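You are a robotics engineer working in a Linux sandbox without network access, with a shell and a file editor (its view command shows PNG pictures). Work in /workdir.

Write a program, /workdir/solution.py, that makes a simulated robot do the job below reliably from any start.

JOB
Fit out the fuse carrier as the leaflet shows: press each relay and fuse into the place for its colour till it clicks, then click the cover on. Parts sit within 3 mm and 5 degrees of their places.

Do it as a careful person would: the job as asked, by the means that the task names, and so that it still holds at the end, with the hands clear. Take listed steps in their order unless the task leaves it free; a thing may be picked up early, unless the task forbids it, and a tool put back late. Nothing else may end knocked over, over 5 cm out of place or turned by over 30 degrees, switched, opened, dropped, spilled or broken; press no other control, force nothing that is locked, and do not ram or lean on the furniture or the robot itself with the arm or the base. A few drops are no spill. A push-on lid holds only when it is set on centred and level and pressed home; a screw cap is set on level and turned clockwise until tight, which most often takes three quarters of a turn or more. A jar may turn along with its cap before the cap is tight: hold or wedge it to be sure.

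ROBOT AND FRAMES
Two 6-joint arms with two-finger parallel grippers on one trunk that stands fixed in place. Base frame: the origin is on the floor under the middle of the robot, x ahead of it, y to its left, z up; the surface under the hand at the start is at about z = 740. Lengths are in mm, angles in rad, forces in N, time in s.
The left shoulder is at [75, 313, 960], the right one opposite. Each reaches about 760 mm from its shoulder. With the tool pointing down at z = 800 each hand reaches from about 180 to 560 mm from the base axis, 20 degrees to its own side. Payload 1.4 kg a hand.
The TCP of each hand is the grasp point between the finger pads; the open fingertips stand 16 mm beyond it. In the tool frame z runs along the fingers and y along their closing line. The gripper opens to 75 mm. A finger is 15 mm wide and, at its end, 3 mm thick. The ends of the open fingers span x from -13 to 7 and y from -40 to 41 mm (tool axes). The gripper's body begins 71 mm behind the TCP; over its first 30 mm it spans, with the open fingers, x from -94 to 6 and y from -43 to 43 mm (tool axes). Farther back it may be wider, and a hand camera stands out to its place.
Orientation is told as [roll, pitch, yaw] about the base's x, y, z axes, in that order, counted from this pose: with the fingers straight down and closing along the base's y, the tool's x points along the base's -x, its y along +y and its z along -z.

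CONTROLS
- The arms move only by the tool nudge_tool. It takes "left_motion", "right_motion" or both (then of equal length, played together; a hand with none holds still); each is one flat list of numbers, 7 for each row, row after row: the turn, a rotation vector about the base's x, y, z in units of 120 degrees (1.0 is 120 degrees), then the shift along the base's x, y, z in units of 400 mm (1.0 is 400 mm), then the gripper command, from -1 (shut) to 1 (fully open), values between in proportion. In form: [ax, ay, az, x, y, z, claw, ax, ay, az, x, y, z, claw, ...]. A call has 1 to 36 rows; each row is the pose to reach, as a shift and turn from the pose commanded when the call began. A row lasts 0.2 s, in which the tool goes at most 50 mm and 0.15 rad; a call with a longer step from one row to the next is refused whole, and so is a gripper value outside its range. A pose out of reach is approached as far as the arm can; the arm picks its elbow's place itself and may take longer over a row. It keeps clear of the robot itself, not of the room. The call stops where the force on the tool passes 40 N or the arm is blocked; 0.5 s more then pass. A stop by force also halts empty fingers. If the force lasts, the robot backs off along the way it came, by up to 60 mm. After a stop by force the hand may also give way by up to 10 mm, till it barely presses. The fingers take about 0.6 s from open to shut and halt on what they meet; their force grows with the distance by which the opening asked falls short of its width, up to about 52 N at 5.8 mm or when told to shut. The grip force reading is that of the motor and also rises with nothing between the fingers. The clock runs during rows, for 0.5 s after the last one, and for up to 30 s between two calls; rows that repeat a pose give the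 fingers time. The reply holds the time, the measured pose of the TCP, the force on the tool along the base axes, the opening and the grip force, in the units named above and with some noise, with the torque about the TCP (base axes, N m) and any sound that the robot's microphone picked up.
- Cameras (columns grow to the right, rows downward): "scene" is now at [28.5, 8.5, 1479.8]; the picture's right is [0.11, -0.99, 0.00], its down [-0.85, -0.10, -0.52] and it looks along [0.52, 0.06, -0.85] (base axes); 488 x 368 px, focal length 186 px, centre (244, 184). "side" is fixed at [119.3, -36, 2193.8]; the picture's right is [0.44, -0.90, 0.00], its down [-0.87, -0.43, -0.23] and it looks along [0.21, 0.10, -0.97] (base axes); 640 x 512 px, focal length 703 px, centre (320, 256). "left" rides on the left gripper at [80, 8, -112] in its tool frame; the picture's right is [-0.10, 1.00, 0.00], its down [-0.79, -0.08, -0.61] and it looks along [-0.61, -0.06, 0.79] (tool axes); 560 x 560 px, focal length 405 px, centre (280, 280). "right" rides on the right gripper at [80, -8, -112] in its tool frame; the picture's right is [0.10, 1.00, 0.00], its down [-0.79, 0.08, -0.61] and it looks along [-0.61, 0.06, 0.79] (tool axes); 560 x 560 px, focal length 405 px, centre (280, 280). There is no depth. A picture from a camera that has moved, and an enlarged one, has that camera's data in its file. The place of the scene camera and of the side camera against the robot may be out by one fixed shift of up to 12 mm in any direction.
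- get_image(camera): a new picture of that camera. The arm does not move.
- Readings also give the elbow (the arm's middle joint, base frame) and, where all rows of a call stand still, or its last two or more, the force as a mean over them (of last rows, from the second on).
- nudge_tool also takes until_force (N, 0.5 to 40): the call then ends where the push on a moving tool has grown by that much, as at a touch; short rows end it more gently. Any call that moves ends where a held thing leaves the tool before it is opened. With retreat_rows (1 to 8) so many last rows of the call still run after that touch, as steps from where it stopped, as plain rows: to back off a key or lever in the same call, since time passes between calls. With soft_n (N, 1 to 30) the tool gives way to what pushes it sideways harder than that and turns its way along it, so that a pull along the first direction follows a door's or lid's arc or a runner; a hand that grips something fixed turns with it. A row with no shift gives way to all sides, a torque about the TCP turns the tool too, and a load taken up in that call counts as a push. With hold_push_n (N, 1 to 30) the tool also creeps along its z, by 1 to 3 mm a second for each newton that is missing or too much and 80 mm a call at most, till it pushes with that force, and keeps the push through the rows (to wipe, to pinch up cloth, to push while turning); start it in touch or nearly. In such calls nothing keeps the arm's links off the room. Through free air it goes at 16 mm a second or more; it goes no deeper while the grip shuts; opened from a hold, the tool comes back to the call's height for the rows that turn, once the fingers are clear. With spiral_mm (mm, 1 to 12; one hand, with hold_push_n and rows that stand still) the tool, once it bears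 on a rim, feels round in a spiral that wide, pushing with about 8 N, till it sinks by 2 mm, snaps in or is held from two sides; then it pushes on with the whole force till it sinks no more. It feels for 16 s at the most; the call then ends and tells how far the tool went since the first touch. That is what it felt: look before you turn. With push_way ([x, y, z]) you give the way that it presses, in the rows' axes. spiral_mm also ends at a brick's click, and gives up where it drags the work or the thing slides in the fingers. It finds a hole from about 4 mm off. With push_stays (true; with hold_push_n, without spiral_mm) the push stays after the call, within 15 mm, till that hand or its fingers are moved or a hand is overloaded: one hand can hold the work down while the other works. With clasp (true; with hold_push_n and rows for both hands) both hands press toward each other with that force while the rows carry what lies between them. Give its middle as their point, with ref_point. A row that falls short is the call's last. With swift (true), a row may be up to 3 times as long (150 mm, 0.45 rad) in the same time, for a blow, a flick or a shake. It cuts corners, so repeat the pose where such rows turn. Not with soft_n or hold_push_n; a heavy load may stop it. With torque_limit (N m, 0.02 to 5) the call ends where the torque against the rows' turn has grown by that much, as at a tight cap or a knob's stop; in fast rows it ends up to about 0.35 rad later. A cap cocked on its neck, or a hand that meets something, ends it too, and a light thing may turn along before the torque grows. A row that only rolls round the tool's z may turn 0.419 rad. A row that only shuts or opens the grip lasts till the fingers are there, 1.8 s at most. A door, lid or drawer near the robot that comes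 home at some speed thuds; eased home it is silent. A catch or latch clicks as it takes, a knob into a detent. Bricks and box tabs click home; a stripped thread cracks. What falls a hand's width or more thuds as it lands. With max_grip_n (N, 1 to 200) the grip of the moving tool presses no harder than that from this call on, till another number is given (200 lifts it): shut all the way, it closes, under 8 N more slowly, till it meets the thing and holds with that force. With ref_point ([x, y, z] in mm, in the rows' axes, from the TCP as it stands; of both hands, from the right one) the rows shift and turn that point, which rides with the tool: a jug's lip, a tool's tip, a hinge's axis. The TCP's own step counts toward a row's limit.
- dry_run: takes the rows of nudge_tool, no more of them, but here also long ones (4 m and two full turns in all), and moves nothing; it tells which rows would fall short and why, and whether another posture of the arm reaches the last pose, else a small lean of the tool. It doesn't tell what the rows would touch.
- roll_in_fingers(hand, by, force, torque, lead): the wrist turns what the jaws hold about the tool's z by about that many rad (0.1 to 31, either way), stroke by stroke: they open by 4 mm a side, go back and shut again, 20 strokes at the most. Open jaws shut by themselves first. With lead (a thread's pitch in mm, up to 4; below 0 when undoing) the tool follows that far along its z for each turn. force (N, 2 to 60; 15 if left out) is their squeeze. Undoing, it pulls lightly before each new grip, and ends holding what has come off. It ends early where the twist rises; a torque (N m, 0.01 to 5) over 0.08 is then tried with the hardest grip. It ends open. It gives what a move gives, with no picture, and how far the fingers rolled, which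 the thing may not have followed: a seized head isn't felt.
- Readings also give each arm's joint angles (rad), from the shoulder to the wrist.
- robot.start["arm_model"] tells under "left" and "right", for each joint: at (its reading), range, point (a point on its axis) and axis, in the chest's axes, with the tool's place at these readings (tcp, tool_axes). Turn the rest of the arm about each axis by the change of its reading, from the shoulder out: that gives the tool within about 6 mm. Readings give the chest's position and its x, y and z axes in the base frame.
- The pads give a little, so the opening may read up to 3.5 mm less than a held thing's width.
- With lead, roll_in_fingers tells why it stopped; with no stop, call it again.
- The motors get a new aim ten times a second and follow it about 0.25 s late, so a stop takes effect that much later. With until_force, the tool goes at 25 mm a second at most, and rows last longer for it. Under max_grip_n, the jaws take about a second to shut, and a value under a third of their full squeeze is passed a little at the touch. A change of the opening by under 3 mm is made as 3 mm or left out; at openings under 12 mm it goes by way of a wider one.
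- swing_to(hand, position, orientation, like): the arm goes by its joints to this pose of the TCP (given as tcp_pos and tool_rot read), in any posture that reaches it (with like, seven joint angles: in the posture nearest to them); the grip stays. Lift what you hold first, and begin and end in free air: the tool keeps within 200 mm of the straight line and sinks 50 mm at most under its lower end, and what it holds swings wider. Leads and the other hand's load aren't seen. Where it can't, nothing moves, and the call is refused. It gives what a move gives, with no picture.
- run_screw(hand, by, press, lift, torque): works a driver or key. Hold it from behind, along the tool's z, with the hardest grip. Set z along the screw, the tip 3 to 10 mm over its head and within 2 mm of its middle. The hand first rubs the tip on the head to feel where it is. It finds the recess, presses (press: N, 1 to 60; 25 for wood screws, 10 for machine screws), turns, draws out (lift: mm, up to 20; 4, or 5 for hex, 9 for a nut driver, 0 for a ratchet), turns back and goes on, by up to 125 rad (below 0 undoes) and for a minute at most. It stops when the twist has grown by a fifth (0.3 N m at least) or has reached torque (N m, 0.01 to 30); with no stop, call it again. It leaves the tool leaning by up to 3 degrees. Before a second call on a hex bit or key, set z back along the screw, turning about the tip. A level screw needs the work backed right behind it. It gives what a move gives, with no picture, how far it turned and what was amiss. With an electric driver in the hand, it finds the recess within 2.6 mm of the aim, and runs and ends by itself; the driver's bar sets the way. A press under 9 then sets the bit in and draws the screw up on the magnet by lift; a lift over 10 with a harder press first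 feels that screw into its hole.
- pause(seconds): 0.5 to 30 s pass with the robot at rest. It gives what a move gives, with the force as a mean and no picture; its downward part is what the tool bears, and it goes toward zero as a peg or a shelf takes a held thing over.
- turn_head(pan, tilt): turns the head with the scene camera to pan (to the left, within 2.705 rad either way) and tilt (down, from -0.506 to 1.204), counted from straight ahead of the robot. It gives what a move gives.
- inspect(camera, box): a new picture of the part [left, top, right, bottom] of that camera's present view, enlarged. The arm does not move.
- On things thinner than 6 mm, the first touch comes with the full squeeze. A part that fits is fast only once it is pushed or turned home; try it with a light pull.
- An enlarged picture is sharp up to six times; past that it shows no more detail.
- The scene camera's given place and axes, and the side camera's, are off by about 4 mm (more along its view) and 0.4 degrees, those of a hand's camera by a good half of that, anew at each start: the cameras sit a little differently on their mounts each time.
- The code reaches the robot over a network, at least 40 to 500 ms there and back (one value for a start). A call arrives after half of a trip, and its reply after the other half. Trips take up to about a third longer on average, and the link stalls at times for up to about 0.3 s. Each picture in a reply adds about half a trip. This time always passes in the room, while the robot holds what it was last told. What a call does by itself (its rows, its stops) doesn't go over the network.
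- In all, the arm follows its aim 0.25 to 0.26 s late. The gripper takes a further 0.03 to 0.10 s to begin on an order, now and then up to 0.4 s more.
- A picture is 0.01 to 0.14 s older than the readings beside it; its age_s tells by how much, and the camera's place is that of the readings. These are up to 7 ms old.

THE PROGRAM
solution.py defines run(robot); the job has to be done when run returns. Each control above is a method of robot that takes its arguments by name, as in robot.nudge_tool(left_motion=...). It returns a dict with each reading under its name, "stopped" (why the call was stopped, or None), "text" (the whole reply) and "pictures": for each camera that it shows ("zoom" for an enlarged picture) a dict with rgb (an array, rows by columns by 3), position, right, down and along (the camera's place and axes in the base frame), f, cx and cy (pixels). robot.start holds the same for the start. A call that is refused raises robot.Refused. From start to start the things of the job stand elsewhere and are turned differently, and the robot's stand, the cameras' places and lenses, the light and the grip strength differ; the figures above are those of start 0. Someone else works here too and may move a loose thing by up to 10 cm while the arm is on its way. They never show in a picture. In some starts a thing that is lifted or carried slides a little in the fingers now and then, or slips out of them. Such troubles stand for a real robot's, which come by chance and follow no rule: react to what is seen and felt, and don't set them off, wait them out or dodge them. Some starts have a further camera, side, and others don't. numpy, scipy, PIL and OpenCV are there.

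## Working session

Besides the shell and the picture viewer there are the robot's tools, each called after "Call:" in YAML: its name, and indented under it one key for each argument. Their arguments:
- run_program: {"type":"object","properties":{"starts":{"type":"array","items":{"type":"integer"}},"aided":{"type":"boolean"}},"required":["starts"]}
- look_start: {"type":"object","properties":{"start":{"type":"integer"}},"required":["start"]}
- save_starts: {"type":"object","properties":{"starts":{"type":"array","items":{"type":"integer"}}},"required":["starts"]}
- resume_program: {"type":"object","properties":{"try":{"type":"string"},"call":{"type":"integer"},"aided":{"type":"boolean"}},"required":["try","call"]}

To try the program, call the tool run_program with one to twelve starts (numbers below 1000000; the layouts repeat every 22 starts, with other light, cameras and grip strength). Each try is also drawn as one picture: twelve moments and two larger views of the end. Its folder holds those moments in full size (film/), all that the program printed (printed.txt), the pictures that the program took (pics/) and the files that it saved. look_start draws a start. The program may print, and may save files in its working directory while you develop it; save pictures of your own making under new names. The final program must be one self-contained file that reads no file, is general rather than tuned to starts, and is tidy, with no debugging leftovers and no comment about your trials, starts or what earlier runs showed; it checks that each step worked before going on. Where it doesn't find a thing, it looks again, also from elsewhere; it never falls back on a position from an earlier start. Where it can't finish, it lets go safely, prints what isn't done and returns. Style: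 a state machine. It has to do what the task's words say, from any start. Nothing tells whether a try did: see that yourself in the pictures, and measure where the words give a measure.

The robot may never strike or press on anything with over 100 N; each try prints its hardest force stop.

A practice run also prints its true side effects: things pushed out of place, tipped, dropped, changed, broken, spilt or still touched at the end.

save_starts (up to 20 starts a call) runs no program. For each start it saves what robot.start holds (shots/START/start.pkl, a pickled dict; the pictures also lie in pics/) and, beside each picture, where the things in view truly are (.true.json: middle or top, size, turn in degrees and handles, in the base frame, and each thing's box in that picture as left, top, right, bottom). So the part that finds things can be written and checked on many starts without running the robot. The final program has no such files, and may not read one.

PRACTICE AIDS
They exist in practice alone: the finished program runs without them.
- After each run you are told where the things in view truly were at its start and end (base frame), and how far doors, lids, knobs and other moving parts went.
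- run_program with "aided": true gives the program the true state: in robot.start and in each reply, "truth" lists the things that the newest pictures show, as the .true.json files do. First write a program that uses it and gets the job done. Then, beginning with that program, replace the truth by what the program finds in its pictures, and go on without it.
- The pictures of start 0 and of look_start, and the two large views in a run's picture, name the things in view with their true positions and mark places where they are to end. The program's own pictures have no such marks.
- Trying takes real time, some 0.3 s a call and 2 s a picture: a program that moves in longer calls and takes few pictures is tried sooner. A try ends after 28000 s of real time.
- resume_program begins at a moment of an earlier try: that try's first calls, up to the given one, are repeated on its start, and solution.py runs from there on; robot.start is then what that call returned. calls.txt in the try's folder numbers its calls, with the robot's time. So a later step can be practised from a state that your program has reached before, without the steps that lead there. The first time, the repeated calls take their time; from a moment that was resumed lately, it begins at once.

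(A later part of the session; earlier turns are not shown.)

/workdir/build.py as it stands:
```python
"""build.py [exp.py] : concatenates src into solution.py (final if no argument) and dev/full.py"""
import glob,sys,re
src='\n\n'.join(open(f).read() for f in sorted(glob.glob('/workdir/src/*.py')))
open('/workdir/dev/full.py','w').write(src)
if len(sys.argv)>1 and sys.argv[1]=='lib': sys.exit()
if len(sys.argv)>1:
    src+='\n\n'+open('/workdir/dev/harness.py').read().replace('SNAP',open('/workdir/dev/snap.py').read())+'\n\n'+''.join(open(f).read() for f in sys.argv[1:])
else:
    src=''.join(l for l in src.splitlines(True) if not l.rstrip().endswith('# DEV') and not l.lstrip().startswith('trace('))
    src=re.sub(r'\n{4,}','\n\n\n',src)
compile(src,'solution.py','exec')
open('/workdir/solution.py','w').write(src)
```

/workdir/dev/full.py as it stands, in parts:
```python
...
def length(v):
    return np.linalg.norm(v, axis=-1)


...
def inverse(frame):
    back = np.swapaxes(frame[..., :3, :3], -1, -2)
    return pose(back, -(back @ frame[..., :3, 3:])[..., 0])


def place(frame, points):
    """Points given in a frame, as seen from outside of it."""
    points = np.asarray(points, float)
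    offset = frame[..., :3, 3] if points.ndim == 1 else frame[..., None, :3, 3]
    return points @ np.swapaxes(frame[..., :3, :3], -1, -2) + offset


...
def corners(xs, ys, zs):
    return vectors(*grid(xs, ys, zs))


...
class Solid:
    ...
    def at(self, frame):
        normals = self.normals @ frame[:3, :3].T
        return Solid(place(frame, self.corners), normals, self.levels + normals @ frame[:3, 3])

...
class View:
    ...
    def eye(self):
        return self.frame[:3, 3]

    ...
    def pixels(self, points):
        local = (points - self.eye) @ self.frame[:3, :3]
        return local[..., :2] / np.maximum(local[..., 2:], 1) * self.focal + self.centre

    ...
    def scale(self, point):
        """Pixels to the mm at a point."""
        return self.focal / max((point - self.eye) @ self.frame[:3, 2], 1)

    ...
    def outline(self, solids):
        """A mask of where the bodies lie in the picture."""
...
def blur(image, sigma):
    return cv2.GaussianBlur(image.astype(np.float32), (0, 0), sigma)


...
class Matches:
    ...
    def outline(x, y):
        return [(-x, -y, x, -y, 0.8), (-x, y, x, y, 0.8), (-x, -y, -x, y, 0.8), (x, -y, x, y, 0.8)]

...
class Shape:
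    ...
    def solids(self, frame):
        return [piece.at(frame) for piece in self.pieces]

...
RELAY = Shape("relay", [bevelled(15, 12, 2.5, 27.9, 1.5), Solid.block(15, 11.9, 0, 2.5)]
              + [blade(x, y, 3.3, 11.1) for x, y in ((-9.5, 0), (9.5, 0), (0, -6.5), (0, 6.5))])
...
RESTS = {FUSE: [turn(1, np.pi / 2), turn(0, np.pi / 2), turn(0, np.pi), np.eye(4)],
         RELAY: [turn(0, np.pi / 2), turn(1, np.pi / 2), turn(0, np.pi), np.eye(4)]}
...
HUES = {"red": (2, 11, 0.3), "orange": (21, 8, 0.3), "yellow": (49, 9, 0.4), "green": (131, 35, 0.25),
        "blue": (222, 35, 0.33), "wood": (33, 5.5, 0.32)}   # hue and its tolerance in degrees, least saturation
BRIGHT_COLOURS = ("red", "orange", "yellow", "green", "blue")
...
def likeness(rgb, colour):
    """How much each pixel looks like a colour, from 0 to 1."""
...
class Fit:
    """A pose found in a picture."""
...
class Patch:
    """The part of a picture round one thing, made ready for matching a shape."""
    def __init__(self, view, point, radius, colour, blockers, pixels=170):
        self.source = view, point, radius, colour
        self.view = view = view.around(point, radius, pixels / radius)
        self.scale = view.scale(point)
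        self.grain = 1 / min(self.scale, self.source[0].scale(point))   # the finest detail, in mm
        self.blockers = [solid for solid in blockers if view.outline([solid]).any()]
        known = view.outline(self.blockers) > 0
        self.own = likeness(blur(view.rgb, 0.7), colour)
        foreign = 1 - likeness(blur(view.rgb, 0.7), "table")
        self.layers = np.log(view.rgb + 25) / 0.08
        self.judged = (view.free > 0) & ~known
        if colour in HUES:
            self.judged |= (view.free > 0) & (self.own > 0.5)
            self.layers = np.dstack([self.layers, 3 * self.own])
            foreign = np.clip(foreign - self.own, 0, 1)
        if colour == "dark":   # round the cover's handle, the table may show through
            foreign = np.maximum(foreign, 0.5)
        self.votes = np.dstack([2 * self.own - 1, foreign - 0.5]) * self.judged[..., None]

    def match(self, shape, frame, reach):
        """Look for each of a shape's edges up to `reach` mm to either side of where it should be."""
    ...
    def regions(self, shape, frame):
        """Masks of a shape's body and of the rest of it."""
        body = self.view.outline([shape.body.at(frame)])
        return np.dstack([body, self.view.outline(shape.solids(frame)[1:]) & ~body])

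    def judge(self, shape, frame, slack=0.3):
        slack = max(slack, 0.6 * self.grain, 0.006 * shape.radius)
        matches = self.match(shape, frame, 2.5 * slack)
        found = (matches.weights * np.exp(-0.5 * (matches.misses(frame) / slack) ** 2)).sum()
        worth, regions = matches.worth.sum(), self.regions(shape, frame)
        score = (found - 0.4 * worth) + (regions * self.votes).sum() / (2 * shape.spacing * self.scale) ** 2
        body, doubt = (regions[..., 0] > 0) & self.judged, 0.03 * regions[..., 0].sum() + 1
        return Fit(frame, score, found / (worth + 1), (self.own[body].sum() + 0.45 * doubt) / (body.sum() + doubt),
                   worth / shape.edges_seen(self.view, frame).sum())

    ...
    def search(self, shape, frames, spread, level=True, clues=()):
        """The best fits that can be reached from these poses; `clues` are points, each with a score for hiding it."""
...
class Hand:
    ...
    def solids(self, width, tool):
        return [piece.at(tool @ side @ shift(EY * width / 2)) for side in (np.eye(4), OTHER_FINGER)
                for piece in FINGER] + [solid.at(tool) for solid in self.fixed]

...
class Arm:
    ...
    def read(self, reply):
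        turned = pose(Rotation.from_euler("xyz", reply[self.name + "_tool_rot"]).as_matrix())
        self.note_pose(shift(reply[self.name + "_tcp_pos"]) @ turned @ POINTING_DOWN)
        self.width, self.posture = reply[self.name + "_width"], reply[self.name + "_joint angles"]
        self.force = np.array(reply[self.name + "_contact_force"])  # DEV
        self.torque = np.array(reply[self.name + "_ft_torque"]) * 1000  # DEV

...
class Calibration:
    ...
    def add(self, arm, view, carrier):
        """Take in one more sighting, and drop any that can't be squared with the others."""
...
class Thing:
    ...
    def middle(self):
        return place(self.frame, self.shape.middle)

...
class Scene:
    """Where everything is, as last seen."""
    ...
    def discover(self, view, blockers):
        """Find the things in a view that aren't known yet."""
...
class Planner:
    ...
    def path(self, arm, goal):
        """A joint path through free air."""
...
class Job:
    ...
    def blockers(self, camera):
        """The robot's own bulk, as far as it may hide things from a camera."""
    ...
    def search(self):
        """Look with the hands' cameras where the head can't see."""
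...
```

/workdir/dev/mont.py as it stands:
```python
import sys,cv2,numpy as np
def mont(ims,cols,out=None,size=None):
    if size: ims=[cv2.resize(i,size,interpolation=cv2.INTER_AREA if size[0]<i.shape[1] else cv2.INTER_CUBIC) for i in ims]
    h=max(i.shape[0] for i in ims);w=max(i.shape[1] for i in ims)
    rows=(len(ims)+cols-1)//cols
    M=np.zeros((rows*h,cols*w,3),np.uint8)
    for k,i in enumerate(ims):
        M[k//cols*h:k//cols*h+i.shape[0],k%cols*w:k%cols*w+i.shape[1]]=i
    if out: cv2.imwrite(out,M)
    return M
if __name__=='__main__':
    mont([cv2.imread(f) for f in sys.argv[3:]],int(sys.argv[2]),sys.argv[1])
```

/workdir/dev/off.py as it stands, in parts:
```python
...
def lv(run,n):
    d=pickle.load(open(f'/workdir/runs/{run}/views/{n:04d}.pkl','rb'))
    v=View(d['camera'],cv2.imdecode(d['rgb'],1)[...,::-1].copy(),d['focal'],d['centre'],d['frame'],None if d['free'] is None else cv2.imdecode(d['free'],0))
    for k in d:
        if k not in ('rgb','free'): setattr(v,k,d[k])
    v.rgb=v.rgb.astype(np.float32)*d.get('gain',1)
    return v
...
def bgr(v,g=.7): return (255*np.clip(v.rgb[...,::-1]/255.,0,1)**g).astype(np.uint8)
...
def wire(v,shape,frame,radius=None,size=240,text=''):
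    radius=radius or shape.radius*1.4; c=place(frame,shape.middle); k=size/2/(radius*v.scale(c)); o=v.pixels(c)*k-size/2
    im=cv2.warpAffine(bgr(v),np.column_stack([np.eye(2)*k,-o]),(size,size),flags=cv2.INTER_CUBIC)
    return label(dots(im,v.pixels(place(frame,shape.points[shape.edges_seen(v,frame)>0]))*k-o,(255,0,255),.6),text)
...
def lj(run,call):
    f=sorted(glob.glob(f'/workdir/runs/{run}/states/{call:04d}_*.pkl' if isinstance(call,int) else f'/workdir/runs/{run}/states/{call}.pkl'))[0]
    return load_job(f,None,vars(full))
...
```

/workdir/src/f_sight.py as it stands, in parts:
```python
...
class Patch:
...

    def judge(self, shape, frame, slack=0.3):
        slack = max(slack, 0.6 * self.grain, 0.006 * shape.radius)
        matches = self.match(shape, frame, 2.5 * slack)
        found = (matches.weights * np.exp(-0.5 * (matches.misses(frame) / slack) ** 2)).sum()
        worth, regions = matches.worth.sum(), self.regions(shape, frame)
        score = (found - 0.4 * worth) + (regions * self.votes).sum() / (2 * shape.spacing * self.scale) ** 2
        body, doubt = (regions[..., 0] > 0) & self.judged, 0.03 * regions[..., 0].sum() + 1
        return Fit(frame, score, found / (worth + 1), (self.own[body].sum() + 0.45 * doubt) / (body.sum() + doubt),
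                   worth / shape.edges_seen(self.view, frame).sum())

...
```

View /tmp/a.png

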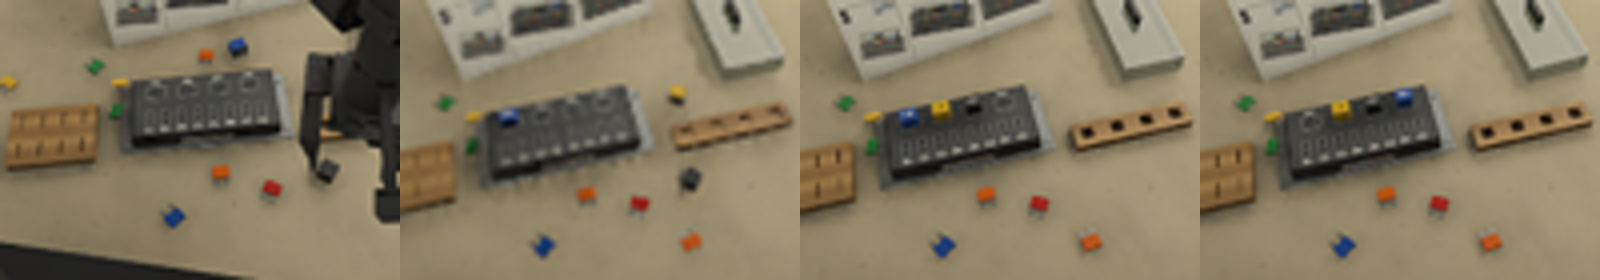

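Call:
run_program:
  starts: [176,171,170]
  aided: true

```text
start 176: the program ran to its end; ended at 2219 s after 1360 calls; force stops 0; side effects: none; picture: runs/065_start176/film.png
truly, at the start (base frame, mm): blade fuse middle [445.0, 295.0, 751.0], turned 104.0 degrees; blade fuse middle [477.0, 526.0, 744.0], turned 159.0 degrees; blade fuse middle [332.0, 5.0, 744.0], turned 164.0 degrees; blade fuse middle [349.0, 92.0, 744.0], turned -167.0 degrees; blade fuse middle [269.0, 159.0, 744.0], turned -129.0 degrees; blade fuse middle [545.0, 375.0, 744.0], turned -118.0 degrees; blade fuse middle [594.0, 163.0, 744.0], turned 179.0 degrees; blade fuse middle [502.0, 310.0, 750.0], turned 17.0 degrees; relay middle [464.0, -360.0, 752.0], turned 56.0 degrees; relay middle [549.0, -68.0, 752.0], turned 77.0 degrees; relay middle [381.0, -81.0, 752.0], turned -24.0 degrees; relay middle [617.0, 99.0, 752.0], turned 123.0 degrees; fuse cover middle [733.0, -187.0, 773.0], turned 15.0 degrees; fuse rack middle [380.0, 396.0, 750.0], turned -76.0 degrees; relay rack middle [487.0, -164.0, 750.0], turned -76.0 degrees
truly, at the end (base frame, mm): blade fuse middle [456.0, 94.0, 785.0], turned -76.0 degrees; blade fuse middle [470.0, 40.0, 785.0], turned -76.0 degrees; blade fuse middle [435.0, 175.0, 785.0], turned -76.0 degrees; blade fuse middle [463.0, 67.0, 785.0], turned -76.0 degrees; blade fuse middle [449.0, 121.0, 785.0], turned -76.0 degrees; blade fuse middle [421.0, 229.0, 785.0], turned 104.0 degrees; blade fuse middle [442.0, 148.0, 785.0], turned -76.0 degrees; blade fuse middle [429.0, 202.0, 785.0], turned -76.0 degrees; relay middle [476.0, 229.0, 789.0], turned 104.0 degrees; relay middle [490.0, 175.0, 789.0], turned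 -75.0 degrees; relay middle [504.0, 121.0, 789.0], turned 104.0 degrees; relay middle [518.0, 66.0, 789.0], turned 105.0 degrees; fuse cover middle [471.0, 141.0, 806.0], turned 104.0 degrees; fuse rack middle [380.0, 396.0, 750.0], turned -76.0 degrees
Done: all relays and fuses and the cover are home.
Setbacks on the way: F5: the thing is out of reach; K4: the thing's pose stays unclear; K4: the thing isn't where it was; K2: stopped in row 5 (right hand): the held thing left the tool; the commanded pose is now the measured one; K2: the part isn't in its place; K1: the part isn't in its place.

start 171: the program ran to its end; ended at 1677 s after 1149 calls; force stops 0; side effects: none; picture: runs/065_start171/film.png
truly, at the start (base frame, mm): blade fuse middle [512.0, 273.0, 744.0], turned 91.0 degrees; blade fuse middle [546.0, 32.0, 750.0], turned -120.0 degrees; blade fuse middle [381.0, -93.0, 744.0], turned 73.0 degrees; blade fuse middle [403.0, 8.0, 744.0], turned -132.0 degrees; blade fuse middle [305.0, 59.0, 744.0], turned 72.0 degrees; blade fuse middle [656.0, 19.0, 744.0], turned 176.0 degrees; blade fuse middle [353.0, 38.0, 744.0], turned 79.0 degrees; blade fuse middle [628.0, -45.0, 744.0], turned -71.0 degrees; relay middle [541.0, -209.0, 755.0], turned 177.0 degrees; relay middle [256.0, -264.0, 752.0], turned -132.0 degrees; relay middle [325.0, -554.0, 752.0], turned 32.0 degrees; relay middle [331.0, -177.0, 752.0], turned -60.0 degrees; fuse cover middle [497.0, -493.0, 773.0], turned 72.0 degrees; relay rack middle [351.0, -388.0, 750.0], turned -102.0 degrees; fuse rack middle [506.0, 161.0, 750.0], turned -102.0 degrees
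truly, at the end (base frame, mm): blade fuse middle [469.0, -7.0, 785.0], turned 78.0 degrees; blade fuse middle [427.0, -198.0, 785.0], turned -102.0 degrees; blade fuse middle [456.0, -61.0, 785.0], turned 78.0 degrees; blade fuse middle [433.0, -171.0, 785.0], turned 78.0 degrees; blade fuse middle [445.0, -116.0, 785.0], turned 78.0 degrees; blade fuse middle [439.0, -143.0, 785.0], turned -102.0 degrees; blade fuse middle [451.0, -89.0, 785.0], turned 78.0 degrees; blade fuse middle [463.0, -34.0, 785.0], turned -102.0 degrees; relay middle [517.0, -31.0, 789.0], turned 78.0 degrees; relay middle [506.0, -86.0, 789.0], turned 78.0 degrees; relay middle [494.0, -141.0, 789.0], turned -102.0 degrees; relay middle [482.0, -196.0, 789.0], turned 78.0 degrees; fuse cover middle [473.0, -108.0, 806.0], turned -102.0 degrees; relay rack middle [351.0, -388.0, 750.0], turned -102.0 degrees
Done: all relays and fuses and the cover are home.
Setbacks on the way: the leaflet can't be read.

start 170: the program ran to its end; ended at 1639 s after 1073 calls; force stops 0; side effects: none; picture: runs/065_start170/film.png
truly, at the start (base frame, mm): blade fuse middle [666.0, 364.0, 744.0], turned -20.0 degrees; blade fuse middle [367.0, 202.0, 744.0], turned -162.0 degrees; blade fuse middle [453.0, 49.0, 744.0], turned -127.0 degrees; blade fuse middle [384.0, -41.0, 744.0], turned -176.0 degrees; blade fuse middle [633.0, -43.0, 747.0], turned -1.0 degrees; blade fuse middle [334.0, 61.0, 744.0], turned -25.0 degrees; blade fuse middle [522.0, 187.0, 749.0], turned 89.0 degrees; blade fuse middle [674.0, 39.0, 744.0], turned -129.0 degrees; relay middle [579.0, -388.0, 758.0], turned 2.0 degrees; relay middle [406.0, -114.0, 752.0], turned -144.0 degrees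; relay middle [403.0, -334.0, 752.0], turned -72.0 degrees; relay middle [425.0, 151.0, 752.0], turned -173.0 degrees; fuse cover middle [760.0, -352.0, 773.0], turned 74.0 degrees; fuse rack middle [525.0, 296.0, 750.0], turned -91.0 degrees; relay rack middle [553.0, -268.0, 750.0], turned -59.0 degrees
truly, at the end (base frame, mm): blade fuse middle [518.0, -16.0, 785.0], turned 89.0 degrees; blade fuse middle [520.0, 96.0, 785.0], turned -91.0 degrees; blade fuse middle [519.0, 68.0, 785.0], turned 89.0 degrees; blade fuse middle [519.0, 40.0, 785.0], turned -91.0 degrees; blade fuse middle [518.0, 12.0, 785.0], turned -91.0 degrees; blade fuse middle [520.0, 124.0, 785.0], turned -91.0 degrees; blade fuse middle [517.0, -44.0, 785.0], turned -91.0 degrees; blade fuse middle [516.0, -72.0, 785.0], turned -91.0 degrees; relay middle [571.0, -3.0, 789.0], turned -91.0 degrees; relay middle [572.0, 53.0, 789.0], turned 89.0 degrees; relay middle [573.0, 109.0, 789.0], turned 89.0 degrees; relay middle [569.0, -58.0, 789.0], turned 88.0 degrees; fuse cover middle [544.0, 26.0, 806.0], turned 89.0 degrees
Done: all relays and fuses and the cover are home.
Setbacks on the way: K2: the thing isn't where it was.
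```

```bash
cd /workdir; grep -n "found\|  no \|gone\|STATE\|SETBACK\|examined\|  hold\|sits\|push\|taker sees\|lifted" runs/065_start176/log.txt | head -120 | cut -c1-150
```

```text
1:c0 v0 0s STATE FIND_CARRIER None
4:c24 v5 15s   found leaflet paper [760.1 191.61 870.92] 255.35 0.93 0.84 1.00
5:c24 v5 15s   found fuse rack wood [377.62 392.81 750. ] 167.86 0.88 0.98 1.00
6:c24 v5 16s   found relay rack wood [ 486.53 -166.86 750. ] 116.80 0.84 0.94 1.00
7:c24 v5 16s   no cover dark [359.94 -54.33 795.6 ] -50.75 0.18 0.35 1.00
8:c24 v5 16s   no cover dark [ 432.93 -327.25 795.6 ] -66.15 0.09 0.49 1.00
9:c24 v5 16s   found cover dark [ 732.04 -189.35 795.6 ] 274.17 0.79 0.64 1.00
10:c24 v5 17s   found fuse red [336.04 0.81 745.8 ] 71.17 0.71 0.91 1.00
11:c24 v5 18s   found fuse orange [352.81 90.21 744.5 ] 70.31 0.70 0.94 1.00
12:c24 v5 18s   found fuse orange [598.1 160.55 744.5 ] 64.26 0.70 0.92 1.00
13:c24 v5 19s   found fuse yellow [480.46 520.57 744.5 ] 71.54 0.69 0.96 1.00
14:c24 v5 20s   found fuse yellow [567.43 -75.13 744.5 ] 55.57 0.56 0.92 1.00
15:c24 v5 24s   found fuse yellow [505.9 308.58 747.78] 55.03 0.71 0.89 1.00
16:c24 v5 25s   found fuse green [539.7 366.94 744.5 ] 61.70 0.73 0.85 1.00
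17:c24 v5 30s   found fuse green [444.1 297.36 748.07] 64.20 0.74 0.91 1.00
18:c24 v5 31s   found fuse blue [263.02 150.19 745.83] 67.27 0.71 0.89 1.00
19:c24 v5 31s   found fuse blue [634.87 103.13 744.5 ] 53.53 0.58 0.88 1.00
20:c24 v5 32s   found relay black [375.08 -88.77 757.16] 107.11 0.74 0.94 1.00
21:c24 v5 32s   found relay black [ 469.36 -366.16 752. ] 73.53 0.68 0.71 1.00
22:c24 v5 33s   no relay black [877.28 667.85 766.3 ] -95.53 0.18 0.01 1.00
23:c24 v5 33s   no relay black [922.43 516.34 755. ] 8.96 0.79 0.12 0.25
24:c24 v5 36s   found relay black [554.95 -71.91 752. ] 37.25 0.61 0.66 1.00
25:c24 v5 37s   no relay black [880.43 585.25 766.3 ] -93.94 0.18 0.04 1.00
26:c24 v5 40s   found relay black [621.45 100.23 752. ] 55.04 0.68 0.76 1.00
27:c24 v5 42s   no relay black [452.91 -76.92 764.79] 1.94 0.42 0.45 0.80
28:c24 v5 42s STATE CALIBRATE None
83:c103 v30 150s STATE READ_LEAFLET None t=195
85:c104 v31 150s STATE CHOOSE None t=195
86:c117 v33 157s   no relay black [911.69 534.41 755.47] -59.80 0.25 0.09 0.56
87:c117 v33 158s   no relay black [836.06 691.34 752.47] -96.68 0.22 0.06 1.00
88:c117 v33 159s   no relay black [456.34 -73.89 765.23] 0.97 0.41 0.45 0.80
89:c117 v33 161s   no relay black [436.23 293.78 757.53] 7.66 0.41 0.81 0.97
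90:c117 v33 161s STATE APPROACH F4 t=195
93:c120 v34 166s   examined 72.07 0.86 0.90 1.00
95:c120 v34 166s STATE GRASP F4 t=210
101:c127 v34 173s   lifted 0.00 [-2.25 0.67 33.04] [ 0.2 0.7 -0.5]
102:c127 v34 173s STATE DECIDE F4 t=222
103:c128 v35 174s   hold left 28.10 0.84 0.92 0.82 [ 0.43 -0.23 0.15 -0.02 0. -0.13]
104:c128 v35 174s STATE PUT_DOWN F4 t=222
108:c134 v35 185s STATE CHOOSE F4 t=236
110:c149 v37 195s STATE APPROACH F5 t=244
111:c149 v37 467s SETBACK the thing is out of reach
112:c149 v37 468s STATE RECOVER F5 t=244
113:c149 v37 468s STATE CHOOSE F5 t=244
114:c162 v39 488s   no relay blue [621.3 105.24 756.07] 58.06 0.55 0.95 0.88
115:c162 v39 489s   no relay black [915.89 527.2 766.77] -42.51 0.23 0.03 0.44
116:c162 v39 489s   no relay black [828.38 680.98 755.47] -95.08 0.18 0.05 1.00
117:c162 v39 491s   no relay black [456.26 -73.75 765.23] 1.58 0.41 0.45 0.80
118:c162 v39 492s   no relay black [433.93 286.6 766.77] 4.67 0.40 0.77 0.79
119:c162 v39 492s STATE APPROACH K1 t=244
122:c165 v40 499s   examined 74.65 0.82 0.69 1.00
124:c165 v40 499s STATE GRASP K1 t=293
130:c172 v40 506s   lifted 0.00 [-1.28 -0.41 36.27] [ 0. 0.5 -0.9]
131:c172 v40 506s STATE DECIDE K1 t=305
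132:c173 v41 507s   hold left 29.10 0.85 0.85 0.91 [ 0.23 -0.32 -0.97 0.04 -0.02 -0.11]
134:c173 v41 507s STATE PUT_DOWN K1 t=305
138:c179 v41 521s STATE APPROACH K1 t=321
142:c184 v42 529s   examined -3.68 0.81 0.09 1.00
144:c184 v42 529s STATE GRASP K1 t=334
147:c188 v42 534s   lifted 0.00 [ 0.67 0.49 34.98] [ 1.3 1. -1.1]
148:c188 v42 534s STATE DECIDE K1 t=342
149:c189 v43 535s   hold right 28.90 0.84 0.05 0.85 [-0.23 0.28 -0.67 -0.05 -0. 0.09]
152:c189 v43 537s STATE HAND_OVER K1 t=342
155:c194 v44 553s   hold right 28.90 0.84 0.10 0.85 [-0.25 0.06 0.67 -0.04 -0. -0.09]
156:c195 v45 554s   taker sees 0.87 0.15 0.68 [ 0.07 -1.15 2.16 0.03 0.01 -0.08]
159:c198 v46 558s   taker sees 0.89 0.18 0.67 [-0.71 0.14 0.47 0.02 0.02 -0.1 ]
164:c206 v46 570s STATE DECIDE K1 t=373
165:c207 v47 570s   hold left 22.90 0.89 0.11 0.85 [ 0.07 -0.32 0.04 0.19 0. -0.13]
167:c207 v47 570s STATE SET_IN K1 t=373
169:c211 v48 578s   hold left 22.90 0.90 0.14 0.85 [ 0.03 -0. -0.12 -0. -0.01 0.04]
174:c215 v49 584s STATE PRESS K1 t=387
175:c216 v49 589s   push 22.00 0 [ 0.14 -0.31 0. -0.09 -0.16 -0.03] [ 1.3 -1.3 1.3]
176:c217 v49 594s   push 32.00 0 [-0.39 -0.37 -0.51 -0.07 0.16 -0. ] [ 1.3 -0.3 -0.3]
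177:c218 v49 599s   push 42.00 0 [ 0.23 -0.34 0.91 -0.1 0.09 0.02] [ 0.4 -0.2 -1.3]
178:c219 v50 600s   hold left 22.90 0.83 0.12 0.85 [ 0.07 0.02 -0.12 -0.03 -0. -0. ]
180:c220 v51 601s   no click 10.31
181:c222 v51 603s STATE CHECK K1 t=407
183:c224 v53 605s   sits K1 False 0.82 0.93 1.00 [ 0.09 0.03 -0.05 -0.14 -0.09 0.05]
185:c227 v54 608s   sits K1 False 0.72 1.00 1.00 [ 0. -0.01 -0.15 -0.07 -0.74 -0.22]
186:c227 v54 608s STATE PRESS_AGAIN K1 t=413
192:c235 v54 622s   push 22.00 0 [ 0.74 0.86 0.4 0.04 -0.32 0.07] [ 1.7 0.4 -1.1]
193:c236 v54 629s   push 32.00 0 [-0.44 0.94 -0.13 0.18 0.6 0.11] [1.2 0. 1.9]
194:c237 v54 636s   push 42.00 0 [-1.78 1. 0.48 0.05 -0.16 0.02] [-1.2 -0.2 -0.6]
195:c239 v54 638s STATE CHECK K1 t=445
197:c241 v56 639s   sits K1 False 0.78 0.89 1.00 [-1.07 0.63 0.66 0.37 0.86 0.05]
199:c244 v57 642s   sits K1 False 0.72 1.00 1.00 [ 0. -0.01 -0.22 0.05 -1.14 -0.19]
200:c244 v57 642s STATE PRESS_AGAIN K1 t=450
206:c252 v57 656s   push 22.00 0 [-2.6 0.91 0.5 0.08 0.55 0.16] [ 0.3 -0.4 -1. ]
207:c253 v57 662s   push 32.00 0 [ 1.53 0.36 -0.65 0.28 -0.39 0.02] [1.9 0.3 1.1]
208:c254 v57 669s   push 42.00 0 [-1.43 0.74 -0.07 0.12 0.3 -0.22] [-0.7 -0.3 -0.3]
209:c256 v57 670s STATE CHECK K1 t=482
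211:c258 v59 672s   sits K1 False 0.78 0.89 1.00 [-1.05 0.65 0.67 0.57 0.75 0.08]
212:c258 v59 672s STATE CHOOSE K1 t=482
214:c273 v61 685s   found relay blue [468.36 228.1 806.77] 102.44 0.75 0.93 1.00
215:c273 v61 685s STATE APPROACH K4 t=487
218:c276 v62 694s   examined 126.08 0.62 0.98 0.57
222:c279 v63 699s   examined 82.67 0.63 0.86 1.00
226:c282 v64 705s   examined 124.92 0.62 0.98 0.49
230:c285 v65 711s   examined 87.29 0.72 0.90 1.00
232:c285 v65 711s SETBACK the thing's pose stays unclear
233:c285 v65 711s STATE RECOVER K4 t=516
234:c287 v65 713s STATE CHOOSE K4 t=521
236:c302 v67 723s STATE APPROACH K4 t=526
239:c305 v68 729s   examined 151.80 0.61 0.91 1.00
243:c308 v69 733s   examined 83.49 0.63 0.92 1.00
247:c311 v70 738s   examined 140.98 0.61 0.91 1.00
251:c314 v71 743s   examined 114.80 0.63 0.90 1.00
253:c314 v71 743s SETBACK the thing's pose stays unclear
254:c314 v71 744s STATE RECOVER K4 t=548
255:c316 v71 746s STATE CHOOSE K4 t=554
257:c331 v73 756s STATE APPROACH K4 t=558
260:c334 v74 761s   examined 95.10 0.64 0.86 1.00
264:c337 v75 765s   examined 79.97 0.62 0.97 0.84
268:c340 v76 769s   examined 71.98 0.46 0.94 0.80
272:c343 v77 775s   examined 167.07 0.53 0.93 1.00
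274:c343 v77 775s SETBACK the thing's pose stays unclear
275:c343 v77 775s STATE RECOVER K4 t=582
276:c345 v77 778s STATE CHOOSE K4 t=588
278:c360 v79 786s gone relay blue [453.59 228.47 805.73] 0.17 0.58 0.87
279:c360 v79 790s   found relay blue [468.34 228.14 806.77] 101.70 0.74 0.93 1.00
```

```bash
cd /workdir && grep -n "leaflet\|LEAFLET" runs/065_start171/log.txt | cut -c1-200
```

```text
4:c27 v5 16s   no leaflet paper [ 854.15 -537.17 870.15] 137.83 0.11 0.87 0.92
79:c106 v30 157s STATE READ_LEAFLET None t=198
81:c127 v33 167s   found leaflet paper [ 777.32 -121.85 869.76] 200.49 0.69 0.78 1.00
83:c127 v33 169s SETBACK the leaflet can't be read
85:c127 v33 169s STATE READ_LEAFLET None t=201
86:c128 v34 170s leaflet 0.98 0.85 ['black', 'yellow', 'black', 'blue', 'green', 'yellow', 'red', 'orange', 'blue', 'green', 'orange', 'yellow']
```

```bash
cd /workdir/dev && python ../build.py lib >/dev/null 2>&1; cd /workdir && python build.py lib; cd dev; python - <<'E'
from off import *
run='065_start176'; ims=[]
def crop(v,c,r=40,size=300):
    k=size/2/(r*v.scale(c)); o=v.pixels(c)*k-size/2
    W=np.column_stack([np.eye(2)*k,-o])
    return cv2.warpAffine(bgr(v),W,(size,size),flags=cv2.INTER_CUBIC),cv2.warpAffine(blur(v.rgb,1),W,(size,size))
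row2=[]
for n,c,col in ((5,(621,100,752),'blue'),(5,(555,-72,752),'yellow'),(5,(375,-88,752),'blue'),(40,(617,99,752),'blue'),(41,(617,99,786),'blue')):
    v=lv(run,n); im,rgb=crop(v,np.array(c,float)); ims.append(im)
    row2.append((255*np.dstack([likeness(rgb,col),likeness(rgb,'dark'),likeness(rgb,'black')])).astype(np.uint8))
    print(n,[rgb[y,150].round() for y in range(90,220,20)])
mont(ims+row2,5,'/tmp/a.png')
E
```

```text
5 [array([ 58.,  90., 167.], dtype=float32), array([ 55.,  90., 172.], dtype=float32), array([ 55.,  90., 171.], dtype=float32), array([ 57.,  85., 156.], dtype=float32), array([49., 50., 54.], dtype=float32), array([44., 43., 41.], dtype=float32), array([72., 69., 65.], dtype=float32)]
5 [array([224., 192.,  99.], dtype=float32), array([239., 198.,  69.], dtype=float32), array([240., 198.,  69.], dtype=float32), array([234., 195.,  74.], dtype=float32), array([75., 69., 58.], dtype=float32), array([30., 28., 25.], dtype=float32), array([19., 18., 13.], dtype=float32)]
5 [array([69., 68., 68.], dtype=float32), array([70., 69., 69.], dtype=float32), array([70., 70., 69.], dtype=float32), array([68., 68., 68.], dtype=float32), array([41., 40., 39.], dtype=float32), array([27., 24., 19.], dtype=float32), array([37., 34., 27.], dtype=float32)]
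40 [array([71., 74., 77.], dtype=float32), array([28., 27., 23.], dtype=float32), array([27., 25., 20.], dtype=float32), array([26., 25., 21.], dtype=float32), array([26., 26., 22.], dtype=float32), array([60., 61., 61.], dtype=float32), array([ 54.,  88., 168.], dtype=float32)]
41 [array([181., 169., 140.], dtype=float32), array([103.,  95.,  82.], dtype=float32), array([37., 36., 35.], dtype=float32), array([26., 26., 22.], dtype=float32), array([50., 47., 41.], dtype=float32), array([26., 26., 25.], dtype=float32), array([55., 62., 78.], dtype=float32)]
```

View /tmp/a.png

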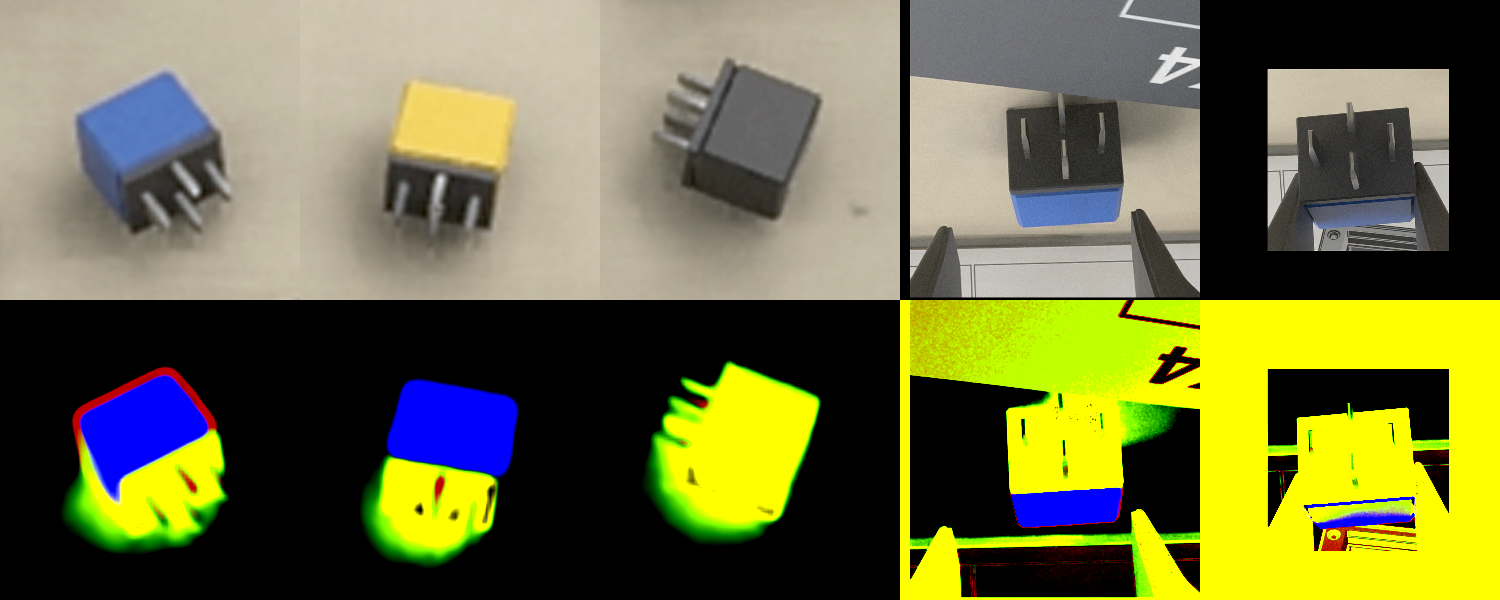

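```bash
cd /workdir && cp dev/full.py /tmp/full_old.py && python - <<'E'
p='src/f_sight.py'; s=open(p).read()
s=s.replace('''        body = self.view.outline([shape.body.at(frame)])
        return np''','''        body = self.view.outline([shape.body.at(frame)])
        if shape is RELAY and place(inverse(frame), self.view.eye)[2] < 0:   # every relay's base is black
            body &= ~self.view.outline(shape.solids(frame)[1:2])
        return np''')
s=s.replace('''        self.judged = (view.free > 0) & ~known
        if colour in HUES:''','''        self.judged = (view.free > 0) & ~known
        self.tinted = np.zeros_like(known)   # where a colour rules the thing out
        if colour == "black":
            self.tinted = sum(likeness(blur(view.rgb, 0.7), other) for other in BRIGHT_COLOURS) > 0.7
        if colour in HUES:''')
s=s.replace('''        return Fit(frame, score, found / (worth + 1), (self.own[body].sum() + 0.45 * doubt) / (body.sum() + doubt),''','''        if self.tinted[body].sum() > 0.4 * (body.sum() + doubt):
            found = 0.0
        return Fit(frame, score, found / (worth + 1), (self.own[body].sum() + 0.45 * doubt) / (body.sum() + doubt),''')
open(p,'w').write(s)
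E
python build.py lib
cat > /tmp/reg.py <<'E'
import sys,importlib.util
sys.path.insert(0,'/workdir/dev')
if sys.argv[1]=='old':
    sp=importlib.util.spec_from_file_location('full','/tmp/full_old.py'); m=importlib.util.module_from_spec(sp); sys.modules['full']=m; sp.loader.exec_module(m)
from off import *
import re,os
cv2.setNumThreads(1)
seen=set()
for d in sorted(glob.glob('/workdir/runs/0[2-6]*/'),reverse=True):
    run=d.split('/')[-2]; st=run.split('start')[1]
    if st in seen or not os.path.exists(d+'log.txt') or not os.path.exists(d+'views/0001.pkl'): continue
    L=open(d+'log.txt').read()
    if 'STATE FIND_CARRIER' not in L: continue
    m=re.search(r'c(\d+) v(\d+) \d+s STATE APPROACH',L)
    if not m: continue
    try: job=lj(run,f'{int(m.group(1)):04d}_APPROACH'); v=lv(run,int(m.group(2)))
    except Exception as e: continue
    if not v.truth: continue
    seen.add(st)
    truth=lv(run,int(m.group(2))-1).truth
    sc=Scene(job.scene.carrier); sc.overview=v; sc.things=[t for t in job.scene.things if t.shape.name not in('fuse','relay')]
    t0=time.time(); sc.discover(v,job.blockers('scene'))
    parts=[t for t in sc.things if t.shape in RESTS]; T=[t for t in truth if t['name'] in('relay','blade fuse')]
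    out=[];errs=[]
    for t in T:
        c=[p for p in parts if p.shape.name in t['name'] and length(place(p.frame,(p.shape.corners.min(0)+p.shape.corners.max(0))/2)-t['centre'])<16]
        if c: parts.remove(c[0]); errs.append((t['name'][0],c[0].colour,round(float(length(place(c[0].frame,(c[0].shape.corners.min(0)+c[0].shape.corners.max(0))/2)-t['centre'])))))
        else: out.append('MISS '+t['name']+str(t['centre']))
    out+=[f'EXTRA {p.shape.name} {p.colour} {p.middle.round()}' for p in parts]
    print(run,[e[1][:3]+str(e[2]) for e in errs if e[0]=='r'],out,flush=True)
E
cd dev; export OMP_NUM_THREADS=1 OPENBLAS_NUM_THREADS=1; (python /tmp/reg.py old > /tmp/reg_old.txt 2>&1 & python /tmp/reg.py new > /tmp/reg_new.txt 2>&1; wait); wc -l /tmp/reg_*.txt
```

```text
Still running in the background as job /tmp/bash_jobs.1000/cb6c68983393 (pid 7544).
```

```bash
cd /tmp; wc -l reg_old.txt reg_new.txt; for f in old new; do echo $f $(grep -o "MISS relay" reg_$f.txt | wc -l) $(grep -o "MISS blade" reg_$f.txt | wc -l) $(grep -o EXTRA reg_$f.txt | wc -l); done; diff reg_old.txt reg_new.txt | grep '^[<>]' | cut -c1-330; echo; grep "relay" reg_new.txt | cut -c1-260
```

```text
  44 reg_old.txt
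  44 reg_new.txt
  88 total
old 6 4 10
new 4 6 4
< 065_start176 ['bla4', 'yel4', 'bla7', 'bla4'] ['EXTRA fuse blue [637. 108. 746.]']
> 065_start176 ['bla4', 'yel4', 'bla7', 'blu4'] []
< 061_start5 ['bla2', 'yel2', 'bla1', 'blu4'] ['MISS blade fuse[588.0, -31.0, 744.0]', 'EXTRA relay yellow [564. -30. 764.]']
> 061_start5 ['bla2', 'yel2', 'bla1', 'blu4'] ['MISS blade fuse[588.0, -31.0, 744.0]', 'EXTRA relay yellow [531. -26. 799.]']
< 061_start12 ['bla3', 'yel6', 'blu2'] ['MISS relay[607.0, -263.0, 752.0]']
< 060_start162 ['bla0', 'yel1', 'bla1', 'blu0'] ['MISS blade fuse[638.0, -15.0, 747.0]', 'EXTRA fuse orange [634. -24. 753.]']
> 061_start12 ['bla3', 'yel3', 'blu2'] ['MISS relay[607.0, -263.0, 752.0]']
> 060_start162 ['bla0', 'yel1', 'bla1', 'blu0'] ['MISS blade fuse[638.0, -15.0, 747.0]']
< 046_start110 ['bla4', 'yel5', 'bla4', 'blu4'] []
> 046_start110 ['bla10', 'yel5', 'bla4', 'blu4'] []
< 043_start248 ['bla5', 'yel5', 'bla4'] ['MISS relay[612.0, -221.0, 754.0]', 'EXTRA fuse blue [ 615. -225.  764.]']
> 043_start248 ['bla5', 'yel5', 'bla4', 'blu5'] []
< 035_start34 ['bla4', 'yel7', 'blu4'] ['MISS relay[607.0, -263.0, 752.0]']
< 035_start30 ['bla3', 'yel3', 'bla4', 'blu4'] []
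< 035_start29 ['bla5', 'yel5', 'bla4', 'blu8'] []
< 035_start22 ['bla7', 'yel6', 'bla8'] ['MISS relay[617.0, 99.0, 752.0]', 'EXTRA fuse blue [639. 109. 746.]']
> 035_start34 ['bla4', 'yel3', 'blu1'] ['MISS relay[607.0, -263.0, 752.0]']
> 035_start30 ['bla3', 'yel3', 'bla4', 'blu4'] ['MISS blade fuse[638.0, -15.0, 747.0]', 'EXTRA relay orange [574. -19. 799.]']
> 035_start29 ['bla5', 'yel5', 'bla4', 'blu5'] []
> 035_start22 ['bla12', 'yel7', 'bla8', 'blu6'] []
< 033_start23 ['bla2', 'yel2', 'bla2', 'bla2'] ['EXTRA fuse blue [ 424. -347.  763.]']
< 032_start8 ['bla2', 'yel3', 'bla3', 'blu2'] []
> 033_start23 ['bla2', 'yel2', 'bla2', 'blu2'] []
> 032_start8 ['bla2', 'yel3', 'bla3', 'blu2'] ['MISS blade fuse[638.0, -15.0, 747.0]']
< 032_start27 ['bla2', 'yel2', 'bla4', 'blu2'] ['MISS blade fuse[588.0, -31.0, 744.0]', 'EXTRA relay yellow [564. -25. 764.]']
> 032_start27 ['bla2', 'yel2', 'blu2'] ['MISS blade fuse[588.0, -31.0, 744.0]', 'MISS relay[618.0, -121.0, 752.0]', 'EXTRA relay yellow [564. -25. 764.]']
< 030_start36 ['bla10', 'yel9', 'bla12', 'blu9'] []
< 030_start28 ['bla5', 'yel5', 'bla4'] ['MISS relay[612.0, -221.0, 754.0]', 'EXTRA fuse blue [ 615. -225.  764.]']
> 030_start36 ['bla10', 'yel9', 'bla9', 'blu9'] []
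> 030_start28 ['bla5', 'yel5', 'bla4', 'blu5'] []
< 029_start20 ['bla1', 'yel1', 'bla1', 'blu2'] []
> 029_start20 ['bla10', 'yel1', 'bla1', 'blu2'] []
< 028_start7 ['bla4', 'yel5', 'bla4', 'blu10'] []
> 028_start7 ['bla4', 'yel5', 'bla4', 'blu4'] []
< 028_start11 ['bla8', 'yel5', 'bla7', 'bla8'] ['EXTRA fuse blue [ 601. -153.  744.]']
> 028_start11 ['bla8', 'yel5', 'bla7', 'blu8'] []

065_start171 ['bla8', 'yel3', 'blu5'] ['MISS relay[325.0, -554.0, 752.0]']
061_start5 ['bla2', 'yel2', 'bla1', 'blu4'] ['MISS blade fuse[588.0, -31.0, 744.0]', 'EXTRA relay yellow [531. -26. 799.]']
061_start12 ['bla3', 'yel3', 'blu2'] ['MISS relay[607.0, -263.0, 752.0]']
035_start34 ['bla4', 'yel3', 'blu1'] ['MISS relay[607.0, -263.0, 752.0]']
035_start30 ['bla3', 'yel3', 'bla4', 'blu4'] ['MISS blade fuse[638.0, -15.0, 747.0]', 'EXTRA relay orange [574. -19. 799.]']
032_start27 ['bla2', 'yel2', 'blu2'] ['MISS blade fuse[588.0, -31.0, 744.0]', 'MISS relay[618.0, -121.0, 752.0]', 'EXTRA relay yellow [564. -25. 764.]']
```

```bash
cd /workdir && python - <<'E'
p='src/f_sight.py'; s=open(p).read()
a=s.index('        if shape is RELAY and place(inverse(frame), self.view.eye)'); b=s.index('    def judge')
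s=s[:a]+'''        rest = self.view.outline(shape.solids(frame)[1:]) & ~body
        if shape is RELAY and self.bright and place(inverse(frame), self.view.eye)[2] < 0:   # its base is black
            body &= ~self.view.outline(shape.solids(frame)[1:2])
        return np.dstack([body, rest])

'''+s[b:]
s=s.replace('''        self.tinted = np.zeros_like(known)   # where a colour rules the thing out
''','''        self.bright = colour in HUES
        self.tinted = np.zeros_like(known)   # where a colour rules the thing out
''').replace('''> 0.7
        if colour in HUES:''','''> 0.7
        if self.bright:''').replace('self.tinted[body].sum() > 0.4 *','self.tinted[body].sum() > 0.25 *')
open(p,'w').write(s)
E
diff /tmp/src_062/f_sight.py src/f_sight.py; python build.py lib; cd dev; export OMP_NUM_THREADS=1 OPENBLAS_NUM_THREADS=1; python /tmp/reg.py new > /tmp/reg_new.txt 2>&1; cd /tmp; for f in old new; do echo $f $(grep -o "MISS relay" reg_$f.txt | wc -l) $(grep -o "MISS blade" reg_$f.txt | wc -l) $(grep -o EXTRA reg_$f.txt | wc -l); done; diff reg_old.txt reg_new.txt | grep '^[<>]' | cut -c1-230
```

```text
75c75,79
<         if colour in HUES:
---
>         self.bright = colour in HUES
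>         self.tinted = np.zeros_like(known)   # where a colour rules the thing out
>         if colour == "black":
>             self.tinted = sum(likeness(blur(view.rgb, 0.7), other) for other in BRIGHT_COLOURS) > 0.7
>         if self.bright:
107c111,114
<         return np.dstack([body, self.view.outline(shape.solids(frame)[1:]) & ~body])
---
>         rest = self.view.outline(shape.solids(frame)[1:]) & ~body
>         if shape is RELAY and self.bright and place(inverse(frame), self.view.eye)[2] < 0:   # its base is black
>             body &= ~self.view.outline(shape.solids(frame)[1:2])
>         return np.dstack([body, rest])
115a123,124
>         if self.tinted[body].sum() > 0.25 * (body.sum() + doubt):
>             found = 0.0
Still running in the background as job /tmp/bash_jobs.1000/e9f5c3ea30cc (pid 7628).
```

```bash
tail -n +19 /tmp/bash_jobs.1000/e9f5c3ea30cc/stdout
```

```text
old 6 4 10
new 3 4 4
< 065_start176 ['bla4', 'yel4', 'bla7', 'bla4'] ['EXTRA fuse blue [637. 108. 746.]']
> 065_start176 ['bla4', 'yel4', 'bla7', 'blu4'] []
< 061_start12 ['bla3', 'yel6', 'blu2'] ['MISS relay[607.0, -263.0, 752.0]']
> 061_start12 ['bla3', 'yel3', 'blu2'] ['MISS relay[607.0, -263.0, 752.0]']
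< 043_start248 ['bla5', 'yel5', 'bla4'] ['MISS relay[612.0, -221.0, 754.0]', 'EXTRA fuse blue [ 615. -225.  764.]']
> 043_start248 ['bla5', 'yel5', 'bla4', 'blu5'] []
< 035_start34 ['bla4', 'yel7', 'blu4'] ['MISS relay[607.0, -263.0, 752.0]']
> 035_start34 ['bla4', 'yel3', 'blu1'] ['MISS relay[607.0, -263.0, 752.0]']
< 035_start29 ['bla5', 'yel5', 'bla4', 'blu8'] []
< 035_start22 ['bla7', 'yel6', 'bla8'] ['MISS relay[617.0, 99.0, 752.0]', 'EXTRA fuse blue [639. 109. 746.]']
> 035_start29 ['bla5', 'yel5', 'bla4', 'blu5'] []
> 035_start22 ['bla7', 'yel7', 'bla8', 'blu6'] []
< 033_start23 ['bla2', 'yel2', 'bla2', 'bla2'] ['EXTRA fuse blue [ 424. -347.  763.]']
> 033_start23 ['bla2', 'yel2', 'bla2', 'blu2'] []
< 030_start28 ['bla5', 'yel5', 'bla4'] ['MISS relay[612.0, -221.0, 754.0]', 'EXTRA fuse blue [ 615. -225.  764.]']
> 030_start28 ['bla5', 'yel5', 'bla4', 'blu5'] []
< 028_start7 ['bla4', 'yel5', 'bla4', 'blu10'] []
> 028_start7 ['bla4', 'yel5', 'bla4', 'blu4'] []
< 028_start11 ['bla8', 'yel5', 'bla7', 'bla8'] ['EXTRA fuse blue [ 601. -153.  744.]']
> 028_start11 ['bla8', 'yel5', 'bla7', 'blu8'] []
```

```bash
cd /workdir/dev && python - <<'E'
from off import *
import re,os
rows=[]
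for d in sorted(glob.glob('/workdir/runs/0[2-6]*/')):
    run=d.split('/')[-2]
    if int(run[:3])<28 or not os.path.exists(d+'log.txt') or not os.path.exists(d+'views/0001.pkl'): continue
    sock=None
    for l in open(d+'log.txt'):
        if ' STATE ' in l: sock=l.split(' STATE ')[1].split()[1]
        if sock not in('K1','K3'): continue
        m=re.match(r'c(\d+) v(\d+) \d+s +(hold (\w+)|STATE GRASP)',l)
        if not m: continue
        try:
            v=lv(run,int(m.group(2)))
            if m.group(4): a=v.arms[m.group(4)]; f=a['tool']@a['hold']
            else: f=lj(run,f'{int(m.group(1)):04d}_GRASP').seen
        except Exception: continue
        p=Patch(v,place(f,RELAY.middle),RELAY.radius+8,'black',[],120)
        b=(p.regions(RELAY,f)[...,0]>0)&p.judged
        rows.append((round(float(p.tinted[b].mean()),2),run,m.group(2),m.group(3)))
rows.sort(reverse=True); print(len(rows))
for r in rows[:24]: print(r)
E
```

```text
745
(0.91, '065_start176', '42', 'STATE GRASP')
(0.9, '065_start176', '43', 'hold right')
(0.88, '065_start176', '50', 'hold left')
(0.87, '065_start176', '48', 'hold left')
(0.77, '065_start176', '44', 'hold right')
(0.57, '065_start176', '47', 'hold left')
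(0.55, '037_start104', '81', 'hold left')
(0.28, '065_start176', '40', 'STATE GRASP')
(0.23, '037_start104', '79', 'hold left')
(0.21, '037_start104', '73', 'hold left')
(0.17, '030_start31', '77', 'hold left')
(0.16, '037_start104', '75', 'hold left')
(0.16, '031_start31', '70', 'hold left')
(0.16, '030_start31', '75', 'hold left')
(0.14, '030_start31', '71', 'hold left')
(0.1, '065_start176', '41', 'hold left')
(0.1, '037_start104', '83', 'hold left')
(0.1, '037_start104', '77', 'hold left')
(0.09, '030_start31', '81', 'hold left')
(0.09, '030_start31', '79', 'hold left')
(0.04, '031_start31', '72', 'hold left')
(0.03, '030_start27', '71', 'hold right')
(0.02, '065_start170', '73', 'hold left')
(0.02, '030_start31', '73', 'hold left')
```

```bash
cd /workdir/dev && python - <<'E'
from off import *
ims=[]
for run,n in (('037_start104',81),('037_start104',79),('037_start104',73),('030_start31',77),('031_start31',70)):
    v=lv(run,n); a=v.arms['left']; ims.append(wire(v,RELAY,a['tool']@a['hold'],size=300,text=n))
mont(ims,5,'/tmp/a.png')
E
grep -n " v7[3-9] \| v8[0-3] " ../runs/037_start104/log.txt | grep "hold\|STATE\|landed" | cut -c1-140
```

```text
234:c320 v73 388s   hold left 23.10 0.59 0.91 0.43 [-3.68 0.05 -3.23 -0.14 -0. 0.14]
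239:c325 v74 395s   landed -2.14 [ 2.84 -0.52 13.24] [-0.1 1.5 3.2]
240:c327 v75 397s   hold left 23.10 0.59 0.83 0.40 [-3.94 0.2 -0. -0.17 0. 0.28]
246:c332 v76 404s   landed -3.28 [ 1.79 -2.19 14.38] [-1.9 0.7 3.6]
247:c334 v77 406s   hold left 23.10 0.60 0.84 0.45 [ 3.41 -0.06 -2.9 0.06 0. -0.14]
252:c339 v78 413s   landed -3.17 [ 1.58 1.83 14.27] [1.1 2.5 3.1]
253:c341 v79 416s   hold left 23.10 0.60 0.90 0.23 [ 3.79 -0.18 0.44 -0.06 -0. 0.02]
258:c346 v80 422s   landed -0.48 [ 1.33 0.21 11.58] [2.6 0.2 2.1]
261:c350 v81 431s   hold left 23.30 0.51 0.73 0.21 [-2.76 0.1 -2.88 0.08 -0. -0.06]
262:c353 v83 436s   hold left 23.30 0.64 0.97 0.91 [ 2.98 0.37 6.4 -0.21 -0.01 0.4 ]
```

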